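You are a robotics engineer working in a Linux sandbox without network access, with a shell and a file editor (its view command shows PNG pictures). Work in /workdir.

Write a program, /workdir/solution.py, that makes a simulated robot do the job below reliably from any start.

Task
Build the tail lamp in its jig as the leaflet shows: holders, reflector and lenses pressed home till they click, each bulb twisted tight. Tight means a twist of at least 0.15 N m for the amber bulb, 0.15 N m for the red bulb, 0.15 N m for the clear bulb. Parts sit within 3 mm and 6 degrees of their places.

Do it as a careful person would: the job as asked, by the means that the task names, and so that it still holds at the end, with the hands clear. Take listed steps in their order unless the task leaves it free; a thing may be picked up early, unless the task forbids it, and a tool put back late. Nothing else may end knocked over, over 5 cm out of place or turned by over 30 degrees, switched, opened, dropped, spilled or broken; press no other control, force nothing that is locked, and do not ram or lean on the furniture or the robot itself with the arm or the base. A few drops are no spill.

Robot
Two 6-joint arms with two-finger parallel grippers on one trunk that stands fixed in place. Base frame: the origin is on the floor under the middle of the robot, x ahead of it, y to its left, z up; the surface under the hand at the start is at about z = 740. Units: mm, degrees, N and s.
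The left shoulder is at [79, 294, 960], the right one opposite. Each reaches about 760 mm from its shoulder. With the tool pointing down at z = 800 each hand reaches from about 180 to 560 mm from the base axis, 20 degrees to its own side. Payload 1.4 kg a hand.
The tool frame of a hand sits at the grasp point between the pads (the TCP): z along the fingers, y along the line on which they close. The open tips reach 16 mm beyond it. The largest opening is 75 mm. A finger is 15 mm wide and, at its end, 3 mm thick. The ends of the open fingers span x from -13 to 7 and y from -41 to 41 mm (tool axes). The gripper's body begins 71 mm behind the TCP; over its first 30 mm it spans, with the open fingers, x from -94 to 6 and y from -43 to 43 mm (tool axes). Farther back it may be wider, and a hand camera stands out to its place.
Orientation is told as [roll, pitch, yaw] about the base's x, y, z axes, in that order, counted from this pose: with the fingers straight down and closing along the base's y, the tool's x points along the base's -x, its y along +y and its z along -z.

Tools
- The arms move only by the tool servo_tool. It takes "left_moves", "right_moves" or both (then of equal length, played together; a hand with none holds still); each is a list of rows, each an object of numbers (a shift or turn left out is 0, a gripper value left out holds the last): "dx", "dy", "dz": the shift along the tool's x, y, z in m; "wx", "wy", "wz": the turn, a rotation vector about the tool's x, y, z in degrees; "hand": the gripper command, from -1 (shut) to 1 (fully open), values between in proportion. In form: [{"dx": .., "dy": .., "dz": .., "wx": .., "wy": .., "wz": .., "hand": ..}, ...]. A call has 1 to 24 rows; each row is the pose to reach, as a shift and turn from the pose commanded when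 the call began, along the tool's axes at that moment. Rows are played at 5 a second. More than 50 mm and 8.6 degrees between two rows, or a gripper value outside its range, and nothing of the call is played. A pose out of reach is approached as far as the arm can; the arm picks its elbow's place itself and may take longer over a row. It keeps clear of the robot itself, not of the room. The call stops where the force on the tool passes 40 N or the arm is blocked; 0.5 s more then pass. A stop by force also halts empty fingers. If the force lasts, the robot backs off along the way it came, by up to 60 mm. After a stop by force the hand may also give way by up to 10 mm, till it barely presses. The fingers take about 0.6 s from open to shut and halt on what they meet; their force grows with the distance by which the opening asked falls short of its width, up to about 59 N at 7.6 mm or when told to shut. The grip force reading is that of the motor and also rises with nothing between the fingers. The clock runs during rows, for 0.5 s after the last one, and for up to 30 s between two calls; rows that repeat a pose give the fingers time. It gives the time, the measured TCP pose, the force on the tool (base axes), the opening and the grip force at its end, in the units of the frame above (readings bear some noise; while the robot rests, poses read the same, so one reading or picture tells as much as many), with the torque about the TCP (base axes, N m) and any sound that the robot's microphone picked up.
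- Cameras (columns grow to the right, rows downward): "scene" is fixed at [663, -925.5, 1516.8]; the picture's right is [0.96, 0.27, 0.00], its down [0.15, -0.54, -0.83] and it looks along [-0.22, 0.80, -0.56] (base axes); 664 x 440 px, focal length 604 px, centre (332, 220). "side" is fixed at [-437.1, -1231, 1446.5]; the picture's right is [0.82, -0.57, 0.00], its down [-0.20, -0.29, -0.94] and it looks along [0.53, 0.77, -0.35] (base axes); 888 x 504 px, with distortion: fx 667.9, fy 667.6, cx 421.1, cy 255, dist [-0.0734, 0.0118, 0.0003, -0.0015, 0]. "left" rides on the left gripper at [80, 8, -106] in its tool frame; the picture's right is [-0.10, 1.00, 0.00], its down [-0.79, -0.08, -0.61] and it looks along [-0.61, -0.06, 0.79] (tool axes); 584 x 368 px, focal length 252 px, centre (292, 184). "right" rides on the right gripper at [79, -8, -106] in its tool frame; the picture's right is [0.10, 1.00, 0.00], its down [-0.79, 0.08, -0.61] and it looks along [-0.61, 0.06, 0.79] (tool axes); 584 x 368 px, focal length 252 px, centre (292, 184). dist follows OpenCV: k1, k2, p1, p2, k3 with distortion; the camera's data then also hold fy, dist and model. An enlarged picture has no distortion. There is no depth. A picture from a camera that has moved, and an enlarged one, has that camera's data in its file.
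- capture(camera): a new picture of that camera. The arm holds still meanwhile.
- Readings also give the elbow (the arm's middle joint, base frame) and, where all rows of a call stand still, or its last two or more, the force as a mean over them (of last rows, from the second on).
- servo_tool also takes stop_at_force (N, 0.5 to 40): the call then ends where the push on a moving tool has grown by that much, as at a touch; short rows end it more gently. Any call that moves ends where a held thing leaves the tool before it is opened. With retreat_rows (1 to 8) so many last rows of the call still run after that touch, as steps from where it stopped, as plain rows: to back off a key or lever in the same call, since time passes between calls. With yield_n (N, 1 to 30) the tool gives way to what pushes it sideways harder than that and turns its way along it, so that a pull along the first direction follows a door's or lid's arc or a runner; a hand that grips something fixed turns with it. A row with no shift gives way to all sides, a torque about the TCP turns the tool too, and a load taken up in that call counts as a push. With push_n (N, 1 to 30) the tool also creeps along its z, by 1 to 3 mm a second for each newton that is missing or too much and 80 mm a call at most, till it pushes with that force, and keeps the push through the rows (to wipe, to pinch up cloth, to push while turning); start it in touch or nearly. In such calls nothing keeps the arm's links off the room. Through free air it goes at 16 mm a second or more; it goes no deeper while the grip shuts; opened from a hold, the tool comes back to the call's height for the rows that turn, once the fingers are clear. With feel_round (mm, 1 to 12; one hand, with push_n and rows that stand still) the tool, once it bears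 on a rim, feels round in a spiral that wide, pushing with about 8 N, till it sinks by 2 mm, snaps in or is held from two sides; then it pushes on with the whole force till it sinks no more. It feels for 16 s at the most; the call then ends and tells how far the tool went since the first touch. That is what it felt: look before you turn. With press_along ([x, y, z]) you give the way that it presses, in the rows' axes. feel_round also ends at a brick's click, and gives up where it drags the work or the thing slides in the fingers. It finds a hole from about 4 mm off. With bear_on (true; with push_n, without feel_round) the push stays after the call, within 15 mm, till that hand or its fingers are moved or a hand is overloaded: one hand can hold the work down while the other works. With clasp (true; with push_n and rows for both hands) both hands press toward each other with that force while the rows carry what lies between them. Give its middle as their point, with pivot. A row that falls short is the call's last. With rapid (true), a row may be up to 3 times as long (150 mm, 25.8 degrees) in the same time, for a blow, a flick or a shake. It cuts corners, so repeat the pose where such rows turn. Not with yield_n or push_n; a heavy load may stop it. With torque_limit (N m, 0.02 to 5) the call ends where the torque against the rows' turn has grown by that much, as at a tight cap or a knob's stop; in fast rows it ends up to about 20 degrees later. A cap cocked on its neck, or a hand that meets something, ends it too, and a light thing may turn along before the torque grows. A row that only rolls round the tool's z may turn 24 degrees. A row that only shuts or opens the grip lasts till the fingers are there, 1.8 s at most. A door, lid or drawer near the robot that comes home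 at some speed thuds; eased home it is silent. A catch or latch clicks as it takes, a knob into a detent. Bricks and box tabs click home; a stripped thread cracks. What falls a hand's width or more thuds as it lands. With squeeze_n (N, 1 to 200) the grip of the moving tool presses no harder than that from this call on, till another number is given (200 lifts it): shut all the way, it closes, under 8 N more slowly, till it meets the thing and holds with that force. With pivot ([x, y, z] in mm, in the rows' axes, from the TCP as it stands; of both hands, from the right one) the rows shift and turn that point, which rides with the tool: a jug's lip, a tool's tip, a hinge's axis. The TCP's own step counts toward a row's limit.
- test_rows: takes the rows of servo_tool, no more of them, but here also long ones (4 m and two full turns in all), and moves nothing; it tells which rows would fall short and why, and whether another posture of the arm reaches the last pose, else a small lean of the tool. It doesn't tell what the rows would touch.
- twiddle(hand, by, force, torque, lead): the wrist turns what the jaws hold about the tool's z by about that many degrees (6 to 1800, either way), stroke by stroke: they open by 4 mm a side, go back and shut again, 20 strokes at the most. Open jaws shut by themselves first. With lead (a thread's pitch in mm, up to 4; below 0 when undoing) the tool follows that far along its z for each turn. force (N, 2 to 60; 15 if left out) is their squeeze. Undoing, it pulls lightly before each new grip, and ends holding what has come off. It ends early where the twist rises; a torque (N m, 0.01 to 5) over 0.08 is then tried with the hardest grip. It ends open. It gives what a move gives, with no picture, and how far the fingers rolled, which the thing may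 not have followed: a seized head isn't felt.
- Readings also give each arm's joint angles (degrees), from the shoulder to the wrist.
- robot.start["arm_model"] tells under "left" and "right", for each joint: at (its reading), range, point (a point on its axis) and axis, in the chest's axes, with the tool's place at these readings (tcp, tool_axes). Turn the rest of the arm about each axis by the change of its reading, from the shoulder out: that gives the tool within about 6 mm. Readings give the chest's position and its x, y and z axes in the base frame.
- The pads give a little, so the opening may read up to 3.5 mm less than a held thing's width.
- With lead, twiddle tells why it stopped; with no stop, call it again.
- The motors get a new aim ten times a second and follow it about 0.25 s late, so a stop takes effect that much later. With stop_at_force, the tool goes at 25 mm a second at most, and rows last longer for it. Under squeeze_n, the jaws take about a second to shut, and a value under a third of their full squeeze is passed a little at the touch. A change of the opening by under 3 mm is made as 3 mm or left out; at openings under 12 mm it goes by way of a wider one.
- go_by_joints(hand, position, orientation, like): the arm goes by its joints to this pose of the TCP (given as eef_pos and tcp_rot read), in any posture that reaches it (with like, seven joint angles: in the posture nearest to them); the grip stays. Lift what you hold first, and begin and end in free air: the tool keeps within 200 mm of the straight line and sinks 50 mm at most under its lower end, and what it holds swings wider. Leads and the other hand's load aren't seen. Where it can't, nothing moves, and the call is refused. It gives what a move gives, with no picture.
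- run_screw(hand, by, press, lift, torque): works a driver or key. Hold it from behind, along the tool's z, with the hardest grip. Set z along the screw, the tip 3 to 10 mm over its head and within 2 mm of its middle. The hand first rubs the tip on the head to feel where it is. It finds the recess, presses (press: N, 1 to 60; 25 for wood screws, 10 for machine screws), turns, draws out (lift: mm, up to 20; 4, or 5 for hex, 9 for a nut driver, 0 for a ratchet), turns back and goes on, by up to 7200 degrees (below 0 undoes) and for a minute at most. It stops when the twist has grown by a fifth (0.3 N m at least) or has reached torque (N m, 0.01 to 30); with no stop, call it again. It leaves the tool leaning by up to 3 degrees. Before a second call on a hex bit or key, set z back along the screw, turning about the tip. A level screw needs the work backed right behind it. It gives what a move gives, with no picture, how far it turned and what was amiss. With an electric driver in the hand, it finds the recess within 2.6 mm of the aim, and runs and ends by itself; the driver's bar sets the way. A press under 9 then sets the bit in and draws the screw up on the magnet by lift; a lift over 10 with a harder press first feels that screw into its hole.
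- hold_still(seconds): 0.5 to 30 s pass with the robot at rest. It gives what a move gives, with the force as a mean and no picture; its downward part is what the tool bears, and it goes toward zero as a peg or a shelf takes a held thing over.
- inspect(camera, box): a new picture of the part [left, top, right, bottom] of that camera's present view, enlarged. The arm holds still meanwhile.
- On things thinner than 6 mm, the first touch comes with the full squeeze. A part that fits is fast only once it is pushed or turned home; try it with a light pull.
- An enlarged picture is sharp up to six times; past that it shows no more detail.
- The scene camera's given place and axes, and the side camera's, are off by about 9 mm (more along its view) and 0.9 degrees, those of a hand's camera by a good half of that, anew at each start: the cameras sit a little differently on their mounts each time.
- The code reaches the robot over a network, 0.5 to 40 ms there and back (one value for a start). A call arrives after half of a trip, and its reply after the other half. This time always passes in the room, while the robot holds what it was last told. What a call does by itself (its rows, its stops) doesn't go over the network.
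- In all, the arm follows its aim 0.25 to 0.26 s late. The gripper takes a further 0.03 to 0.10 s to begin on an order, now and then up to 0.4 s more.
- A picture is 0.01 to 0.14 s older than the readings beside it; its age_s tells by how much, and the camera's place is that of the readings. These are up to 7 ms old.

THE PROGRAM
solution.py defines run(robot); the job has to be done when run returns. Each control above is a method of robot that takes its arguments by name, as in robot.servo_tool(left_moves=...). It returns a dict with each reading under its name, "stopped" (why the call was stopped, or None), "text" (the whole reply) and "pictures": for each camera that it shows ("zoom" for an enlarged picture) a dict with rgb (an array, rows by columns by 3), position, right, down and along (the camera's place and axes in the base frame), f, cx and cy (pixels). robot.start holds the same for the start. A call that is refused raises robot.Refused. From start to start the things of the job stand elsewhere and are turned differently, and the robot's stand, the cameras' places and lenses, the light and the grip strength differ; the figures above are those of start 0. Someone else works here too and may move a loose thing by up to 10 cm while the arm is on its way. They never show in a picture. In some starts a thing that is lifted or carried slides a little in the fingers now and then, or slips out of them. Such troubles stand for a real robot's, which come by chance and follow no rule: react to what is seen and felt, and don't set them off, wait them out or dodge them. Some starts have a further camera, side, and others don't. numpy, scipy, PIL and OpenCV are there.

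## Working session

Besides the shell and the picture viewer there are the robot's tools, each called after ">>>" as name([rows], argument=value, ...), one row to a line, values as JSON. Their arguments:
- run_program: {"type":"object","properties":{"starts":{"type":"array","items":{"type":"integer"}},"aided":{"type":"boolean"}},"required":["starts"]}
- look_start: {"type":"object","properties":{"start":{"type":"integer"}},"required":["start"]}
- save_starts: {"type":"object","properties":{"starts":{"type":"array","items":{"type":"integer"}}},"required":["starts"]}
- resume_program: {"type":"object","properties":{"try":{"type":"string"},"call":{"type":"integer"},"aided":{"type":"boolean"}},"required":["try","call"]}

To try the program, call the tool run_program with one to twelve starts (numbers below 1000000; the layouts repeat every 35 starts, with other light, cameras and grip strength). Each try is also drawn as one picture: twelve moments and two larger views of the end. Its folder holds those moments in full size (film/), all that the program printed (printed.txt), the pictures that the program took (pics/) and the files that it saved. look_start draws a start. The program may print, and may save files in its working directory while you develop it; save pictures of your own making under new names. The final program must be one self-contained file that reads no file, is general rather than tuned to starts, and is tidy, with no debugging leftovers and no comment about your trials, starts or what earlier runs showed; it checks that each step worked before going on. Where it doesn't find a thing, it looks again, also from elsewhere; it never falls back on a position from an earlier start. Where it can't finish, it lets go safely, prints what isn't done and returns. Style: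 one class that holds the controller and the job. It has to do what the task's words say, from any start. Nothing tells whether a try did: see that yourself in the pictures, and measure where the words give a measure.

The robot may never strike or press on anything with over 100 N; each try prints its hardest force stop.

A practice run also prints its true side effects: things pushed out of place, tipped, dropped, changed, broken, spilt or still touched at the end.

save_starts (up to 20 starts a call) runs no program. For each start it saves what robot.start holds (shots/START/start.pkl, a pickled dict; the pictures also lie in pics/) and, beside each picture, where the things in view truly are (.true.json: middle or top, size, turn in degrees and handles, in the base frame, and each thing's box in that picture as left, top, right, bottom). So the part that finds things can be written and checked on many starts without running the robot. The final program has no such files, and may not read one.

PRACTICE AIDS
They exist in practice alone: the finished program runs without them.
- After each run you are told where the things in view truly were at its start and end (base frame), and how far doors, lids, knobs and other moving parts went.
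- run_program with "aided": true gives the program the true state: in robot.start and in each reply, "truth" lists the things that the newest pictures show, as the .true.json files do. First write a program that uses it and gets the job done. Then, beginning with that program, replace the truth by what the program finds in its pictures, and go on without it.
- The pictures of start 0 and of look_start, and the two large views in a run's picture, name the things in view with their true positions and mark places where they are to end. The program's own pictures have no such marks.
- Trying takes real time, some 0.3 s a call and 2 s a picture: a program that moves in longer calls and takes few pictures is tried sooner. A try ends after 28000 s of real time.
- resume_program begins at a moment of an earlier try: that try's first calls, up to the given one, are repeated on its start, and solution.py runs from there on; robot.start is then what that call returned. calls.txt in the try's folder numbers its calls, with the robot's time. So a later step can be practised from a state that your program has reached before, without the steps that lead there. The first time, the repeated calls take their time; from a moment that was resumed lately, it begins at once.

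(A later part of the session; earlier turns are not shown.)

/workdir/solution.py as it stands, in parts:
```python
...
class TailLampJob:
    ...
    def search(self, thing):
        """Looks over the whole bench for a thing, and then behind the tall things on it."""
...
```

>>> run_program(starts=[1038,1039,1040,1041,1042,1043])

```text
start 1038: the program ran to its end; ended at 833 s after 600 calls; force stops 0; side effects: none; picture: runs/092_start1038/film.png
truly, at the start (base frame, mm): tail lamp housing middle [385.0, -64.0, 752.0], turned -91.0 degrees; green bulb holder middle [662.0, -76.0, 755.0], turned 58.0 degrees; blue bulb holder middle [400.0, -335.0, 765.0], turned -2.0 degrees; yellow bulb holder middle [342.0, -335.0, 755.0], turned 91.0 degrees; amber bulb middle [641.0, -277.0, 751.0], turned 81.0 degrees; red bulb middle [475.0, -416.0, 751.0], turned 86.0 degrees; clear bulb middle [464.0, -52.0, 751.0], turned -148.0 degrees; red reflector middle [632.0, -204.0, 747.0], turned -117.0 degrees; amber lens middle [429.0, 330.0, 768.0], turned -104.0 degrees; red lens middle [584.0, 214.0, 768.0], turned -94.0 degrees; clear lens middle [444.0, 144.0, 768.0], turned 105.0 degrees; bulb board middle [484.0, -284.0, 751.0], turned -93.0 degrees
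truly, at the end (base frame, mm): tail lamp housing middle [549.0, 1.0, 760.0], turned -90.0 degrees; green bulb holder middle [549.0, 87.0, 769.0], turned 37.0 degrees; blue bulb holder middle [549.0, 25.0, 769.0], turned -24.0 degrees; yellow bulb holder middle [550.0, -37.0, 769.0], turned 61.0 degrees; amber bulb middle [549.0, 86.0, 793.0], turned 146.0 degrees; red bulb middle [549.0, 25.0, 792.0], turned 62.0 degrees; clear bulb middle [550.0, -37.0, 792.0], turned 101.0 degrees; red reflector middle [550.0, -93.0, 773.0], turned -90.0 degrees; amber lens middle [549.0, 87.0, 795.0], turned 1.0 degrees; red lens middle [549.0, 25.0, 795.0], turned -179.0 degrees; clear lens middle [550.0, -37.0, 795.0], turned 180.0 degrees; bulb board middle [484.0, -284.0, 751.0], turned -93.0 degrees; orange lead middle [377.0, -555.0, 743.0]; white lead middle [466.0, -555.0, 743.0]; orange plug middle [356.0, -653.0, 747.0], turned -180.0 degrees; orange plug middle [398.0, -653.0, 747.0], turned -180.0 degrees
The tail lamp is built.

start 1039: the program ran to its end; ended at 713 s after 531 calls; force stops 0; side effects: none; picture: runs/092_start1039/film.png
truly, at the start (base frame, mm): tail lamp housing middle [359.0, 177.0, 752.0], turned -86.0 degrees; green bulb holder middle [362.0, -53.0, 755.0], turned -74.0 degrees; blue bulb holder middle [455.0, 153.0, 755.0], turned 95.0 degrees; yellow bulb holder middle [466.0, -15.0, 755.0], turned -136.0 degrees; amber bulb middle [623.0, -214.0, 751.0], turned 88.0 degrees; red bulb middle [686.0, -102.0, 751.0], turned -3.0 degrees; clear bulb middle [464.0, -155.0, 761.0], turned -121.0 degrees; red reflector middle [358.0, -148.0, 747.0], turned 95.0 degrees; amber lens middle [615.0, 487.0, 768.0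], turned 15.0 degrees; red lens middle [500.0, 450.0, 768.0], turned -52.0 degrees; clear lens middle [390.0, 379.0, 768.0], turned 82.0 degrees; orange lead middle [377.0, -405.0, 743.0]; orange plug middle [356.0, -503.0, 747.0], turned -180.0 degrees; orange plug middle [398.0, -503.0, 747.0], turned -180.0 degrees; white lead middle [465.0, -405.0, 743.0]; white plug middle [486.0, -503.0, 747.0], turned -180.0 degrees
truly, at the end (base frame, mm): tail lamp housing middle [550.0, 150.0, 760.0], turned -90.0 degrees; green bulb holder middle [549.0, 236.0, 769.0], turned -99.0 degrees; blue bulb holder middle [550.0, 174.0, 769.0], turned 168.0 degrees; yellow bulb holder middle [550.0, 112.0, 769.0], turned 23.0 degrees; amber bulb middle [550.0, 236.0, 792.0], turned 42.0 degrees; red bulb middle [550.0, 174.0, 792.0], turned -144.0 degrees; clear bulb middle [550.0, 112.0, 792.0], turned 98.0 degrees; red reflector middle [550.0, 56.0, 773.0], turned 90.0 degrees; amber lens middle [549.0, 236.0, 795.0], turned -90.0 degrees; red lens middle [550.0, 174.0, 795.0], turned 89.0 degrees; clear lens middle [550.0, 112.0, 795.0], turned -180.0 degrees; orange lead middle [377.0, -405.0, 743.0]; orange plug middle [356.0, -503.0, 747.0], turned -180.0 degrees; white lead middle [465.0, -405.0, 743.0]; orange plug middle [398.0, -503.0, 747.0], turned -180.0 degrees; white plug middle [444.0, -503.0, 747.0], turned -180.0 degrees
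The tail lamp is built.

start 1040: the program ran to its end; ended at 624 s after 476 calls; force stops 0; side effects: none; picture: runs/092_start1040/film.png
truly, at the start (base frame, mm): tail lamp housing middle [306.0, -26.0, 752.0], turned -88.0 degrees; green bulb holder middle [503.0, -343.0, 765.0], turned -55.0 degrees; blue bulb holder middle [598.0, -23.0, 755.0], turned -95.0 degrees; yellow bulb holder middle [645.0, -117.0, 755.0], turned -148.0 degrees; amber bulb middle [518.0, 6.0, 759.0], turned -59.0 degrees; red bulb middle [420.0, -421.0, 751.0], turned 82.0 degrees; clear bulb middle [485.0, -416.0, 751.0], turned 65.0 degrees; red reflector middle [609.0, -184.0, 747.0], turned -29.0 degrees; amber lens middle [633.0, 235.0, 768.0], turned -139.0 degrees; red lens middle [440.0, 208.0, 768.0], turned 180.0 degrees; clear lens middle [322.0, 148.0, 768.0], turned 119.0 degrees; bulb board middle [433.0, -276.0, 751.0], turned -102.0 degrees
truly, at the end (base frame, mm): tail lamp housing middle [500.0, -49.0, 760.0], turned -90.0 degrees; green bulb holder middle [500.0, 36.0, 769.0], turned -34.0 degrees; blue bulb holder middle [500.0, -25.0, 769.0], turned -176.0 degrees; yellow bulb holder middle [500.0, -87.0, 769.0], turned 140.0 degrees; amber bulb middle [500.0, 36.0, 792.0], turned 126.0 degrees; red bulb middle [500.0, -25.0, 792.0], turned 85.0 degrees; clear bulb middle [500.0, -87.0, 792.0], turned -178.0 degrees; red reflector middle [500.0, -143.0, 773.0], turned 90.0 degrees; amber lens middle [500.0, 37.0, 795.0], turned 90.0 degrees; red lens middle [500.0, -25.0, 795.0], turned 179.0 degrees; clear lens middle [500.0, -87.0, 795.0], turned 90.0 degrees; bulb board middle [433.0, -276.0, 751.0], turned -102.0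 degrees; orange lead middle [327.0, -605.0, 743.0]; white lead middle [415.0, -605.0, 743.0]; green lead middle [503.0, -605.0, 743.0]
The tail lamp is built.

start 1041: the program ran to its end; ended at 669 s after 504 calls; force stops 0; side effects: none; picture: runs/092_start1041/film.png
truly, at the start (base frame, mm): tail lamp housing middle [298.0, 226.0, 752.0], turned -88.0 degrees; green bulb holder middle [261.0, -126.0, 755.0], turned 98.0 degrees; blue bulb holder middle [447.0, 64.0, 763.0], turned -119.0 degrees; yellow bulb holder middle [556.0, -145.0, 755.0], turned -141.0 degrees; amber bulb middle [573.0, 68.0, 751.0], turned 129.0 degrees; red bulb middle [255.0, -68.0, 751.0], turned -66.0 degrees; clear bulb middle [365.0, 173.0, 751.0], turned 104.0 degrees; red reflector middle [300.0, 9.0, 747.0], turned -87.0 degrees; amber lens middle [563.0, 184.0, 768.0], turned 93.0 degrees; red lens middle [486.0, 368.0, 768.0], turned -171.0 degrees; clear lens middle [393.0, 369.0, 768.0], turned -126.0 degrees; orange lead middle [277.0, -405.0, 743.0]; white lead middle [365.0, -405.0, 743.0]; orange plug middle [298.0, -503.0, 747.0], turned -180.0 degrees; white plug middle [344.0, -503.0, 747.0], turned -180.0 degrees; orange plug middle [256.0, -503.0, 747.0], turned -180.0 degrees
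truly, at the end (base frame, mm): tail lamp housing middle [450.0, 150.0, 760.0], turned -90.0 degrees; green bulb holder middle [450.0, 236.0, 769.0], turned -28.0 degrees; blue bulb holder middle [450.0, 174.0, 769.0], turned 176.0 degrees; yellow bulb holder middle [450.0, 112.0, 769.0], turned 174.0 degrees; amber bulb middle [450.0, 236.0, 792.0], turned 114.0 degrees; red bulb middle [450.0, 173.0, 792.0], turned 73.0 degrees; clear bulb middle [450.0, 112.0, 792.0], turned -107.0 degrees; red reflector middle [450.0, 56.0, 773.0], turned -90.0 degrees; amber lens middle [450.0, 236.0, 795.0], turned -90.0 degrees; red lens middle [450.0, 174.0, 795.0], turned 0.0 degrees; clear lens middle [450.0, 112.0, 795.0], turned 180.0 degrees; orange lead middle [277.0, -405.0, 743.0]; white lead middle [365.0, -405.0, 743.0]; orange plug middle [256.0, -503.0, 747.0], turned -180.0 degrees; orange plug middle [298.0, -503.0, 747.0], turned -180.0 degrees; white plug middle [344.0, -503.0, 747.0], turned -180.0 degrees
The tail lamp is built.

start 1042: the program ran to its end; ended at 642 s after 478 calls; force stops 0; side effects: none; picture: runs/092_start1042/film.png
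truly, at the start (base frame, mm): tail lamp housing middle [287.0, 0.0, 752.0], turned -63.0 degrees; green bulb holder middle [244.0, -177.0, 755.0], turned -115.0 degrees; blue bulb holder middle [552.0, -165.0, 755.0], turned 169.0 degrees; yellow bulb holder middle [442.0, 31.0, 763.0], turned 103.0 degrees; amber bulb middle [434.0, -329.0, 751.0], turned -68.0 degrees; red bulb middle [457.0, -122.0, 751.0], turned 29.0 degrees; clear bulb middle [559.0, -98.0, 751.0], turned 15.0 degrees; red reflector middle [335.0, -371.0, 747.0], turned 36.0 degrees; amber lens middle [529.0, 272.0, 768.0], turned -77.0 degrees; red lens middle [378.0, 389.0, 768.0], turned -148.0 degrees; clear lens middle [265.0, 315.0, 768.0], turned -37.0 degrees; bulb board middle [399.0, -225.0, 751.0], turned -90.0 degrees; tail lamp leaflet middle [750.0, 77.0, 873.0], turned -99.0 degrees
truly, at the end (base frame, mm): tail lamp housing middle [450.0, 50.0, 760.0], turned -90.0 degrees; green bulb holder middle [449.0, 136.0, 769.0], turned 124.0 degrees; blue bulb holder middle [450.0, 74.0, 769.0], turned 146.0 degrees; yellow bulb holder middle [450.0, 12.0, 769.0], turned 78.0 degrees; amber bulb middle [449.0, 136.0, 792.0], turned 62.0 degrees; red bulb middle [450.0, 74.0, 792.0], turned 26.0 degrees; clear bulb middle [450.0, 12.0, 792.0], turned -160.0 degrees; red reflector middle [450.0, -44.0, 773.0], turned 91.0 degrees; amber lens middle [449.0, 136.0, 795.0], turned -180.0 degrees; red lens middle [450.0, 74.0, 795.0], turned 90.0 degrees; clear lens middle [450.0, 12.0, 795.0], turned -90.0 degrees; bulb board middle [399.0, -225.0, 751.0], turned -90.0 degrees; orange lead middle [277.0, -505.0, 743.0]; white lead middle [366.0, -505.0, 743.0]; green lead middle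 [454.0, -505.0, 743.0]; orange plug middle [256.0, -603.0, 747.0], turned -180.0 degrees
The tail lamp is built.

start 1043: the program ran to its end; ended at 927 s after 687 calls; force stops 0; side effects: none; picture: runs/092_start1043/film.png
truly, at the start (base frame, mm): tail lamp housing middle [645.0, -29.0, 752.0], turned 94.0 degrees; green bulb holder middle [489.0, -370.0, 755.0], turned -128.0 degrees; blue bulb holder middle [539.0, 52.0, 763.0], turned 113.0 degrees; yellow bulb holder middle [355.0, -48.0, 755.0], turned 1.0 degrees; amber bulb middle [380.0, -127.0, 751.0], turned -169.0 degrees; red bulb middle [394.0, -194.0, 751.0], turned 176.0 degrees; clear bulb middle [340.0, -159.0, 751.0], turned -53.0 degrees; red reflector middle [625.0, -403.0, 747.0], turned -101.0 degrees; amber lens middle [576.0, 280.0, 768.0], turned 140.0 degrees; red lens middle [692.0, 239.0, 768.0], turned -92.0 degrees; clear lens middle [432.0, 192.0, 768.0], turned -58.0 degrees; bulb board middle [544.0, -246.0, 751.0], turned -82.0 degrees
truly, at the end (base frame, mm): tail lamp housing middle [549.0, 1.0, 760.0], turned -90.0 degrees; green bulb holder middle [549.0, 86.0, 769.0], turned -73.0 degrees; blue bulb holder middle [549.0, 24.0, 769.0], turned -174.0 degrees; yellow bulb holder middle [549.0, -37.0, 769.0], turned -48.0 degrees; amber bulb middle [549.0, 86.0, 793.0], turned 76.0 degrees; red bulb middle [549.0, 24.0, 793.0], turned 59.0 degrees; clear bulb middle [549.0, -37.0, 792.0], turned 60.0 degrees; red reflector middle [549.0, -93.0, 773.0], turned -89.0 degrees; amber lens middle [549.0, 87.0, 795.0], turned 180.0 degrees; red lens middle [549.0, 25.0, 795.0], turned 179.0 degrees; clear lens middle [549.0, -37.0, 795.0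], turned 179.0 degrees; orange lead middle [377.0, -555.0, 743.0]; bulb board middle [544.0, -246.0, 751.0], turned -82.0 degrees; white lead middle [465.0, -555.0, 743.0]; orange plug middle [356.0, -653.0, 747.0], turned -180.0 degrees; orange plug middle [398.0, -653.0, 747.0], turned 180.0 degrees
The tail lamp is built.
```

View /workdir/runs/092_start1043/film.png

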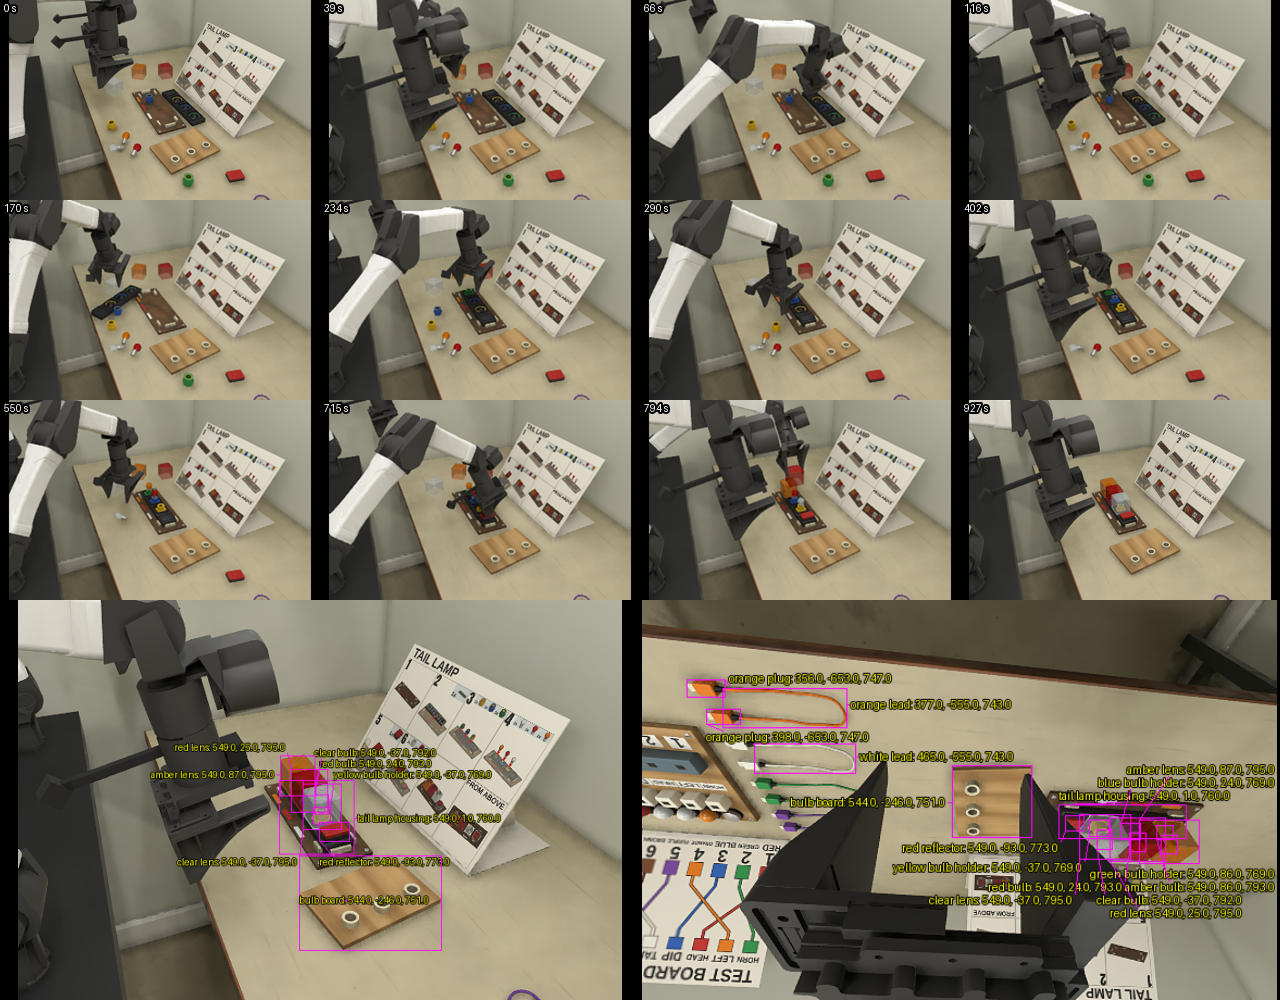

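```bash
cd /workdir; ls runs/092_start1043; cat runs/09[12]_*/printed.txt | sort | uniq -c; cut -d' ' -f4- runs/09[12]_*/calls.txt | cut -c1-70 | sort | uniq -c | sort -rn | head; cmp solution.py dev/cand_091.py && echo same; python3 - <<'E'
import glob,re
# twist readings at the end of each tightening in the logged (aided) runs of this code
out=[]
for f in glob.glob('/workdir/runs/0[89]*/log.txt'):
    L=open(f).read().splitlines()
    for i,l in enumerate(L):
        if l.startswith('= tighten') and 'True' in l:
            ms=[float(m[1]) for x in L[max(i-14,0):i] for m in [re.search(r' M(-?[\d.]+) ',x)] if m]
            out.append(max(ms))
print(len(out),min(out),max(out))
E
grep -n "^TIGHT\|WRIST_FRICTION.*=" solution.py
```

```text
calls.txt
film
film.png
pics
printed.txt
solution.py
     12 The tail lamp is built.
   4352 servo_tool
   1113 test_rows
    796 inspect
    371 capture
same
59 0.23 0.31
279:TIGHT, WRIST_FRICTION = .15, .06
```

```bash
cd /workdir; python3 - <<'E'
import ast,re
s=open('solution.py').read(); t=ast.parse(s)
names=[n.name for n in ast.walk(t) if isinstance(n,ast.FunctionDef)]+[m.id for n in t.body if isinstance(n,ast.Assign) for x in n.targets for m in ast.walk(x) if isinstance(m,ast.Name)]
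print('unused:',[n for n in names if len(re.findall(r'\b'+n+r'\b',s))<2 and n!='__init__'])
print([l.strip() for l in s.splitlines() if re.search(r'(?i)\b(trial|debug|todo|earlier run|start \d|layout)',l)])
E
```

```text
unused: []
[]
```

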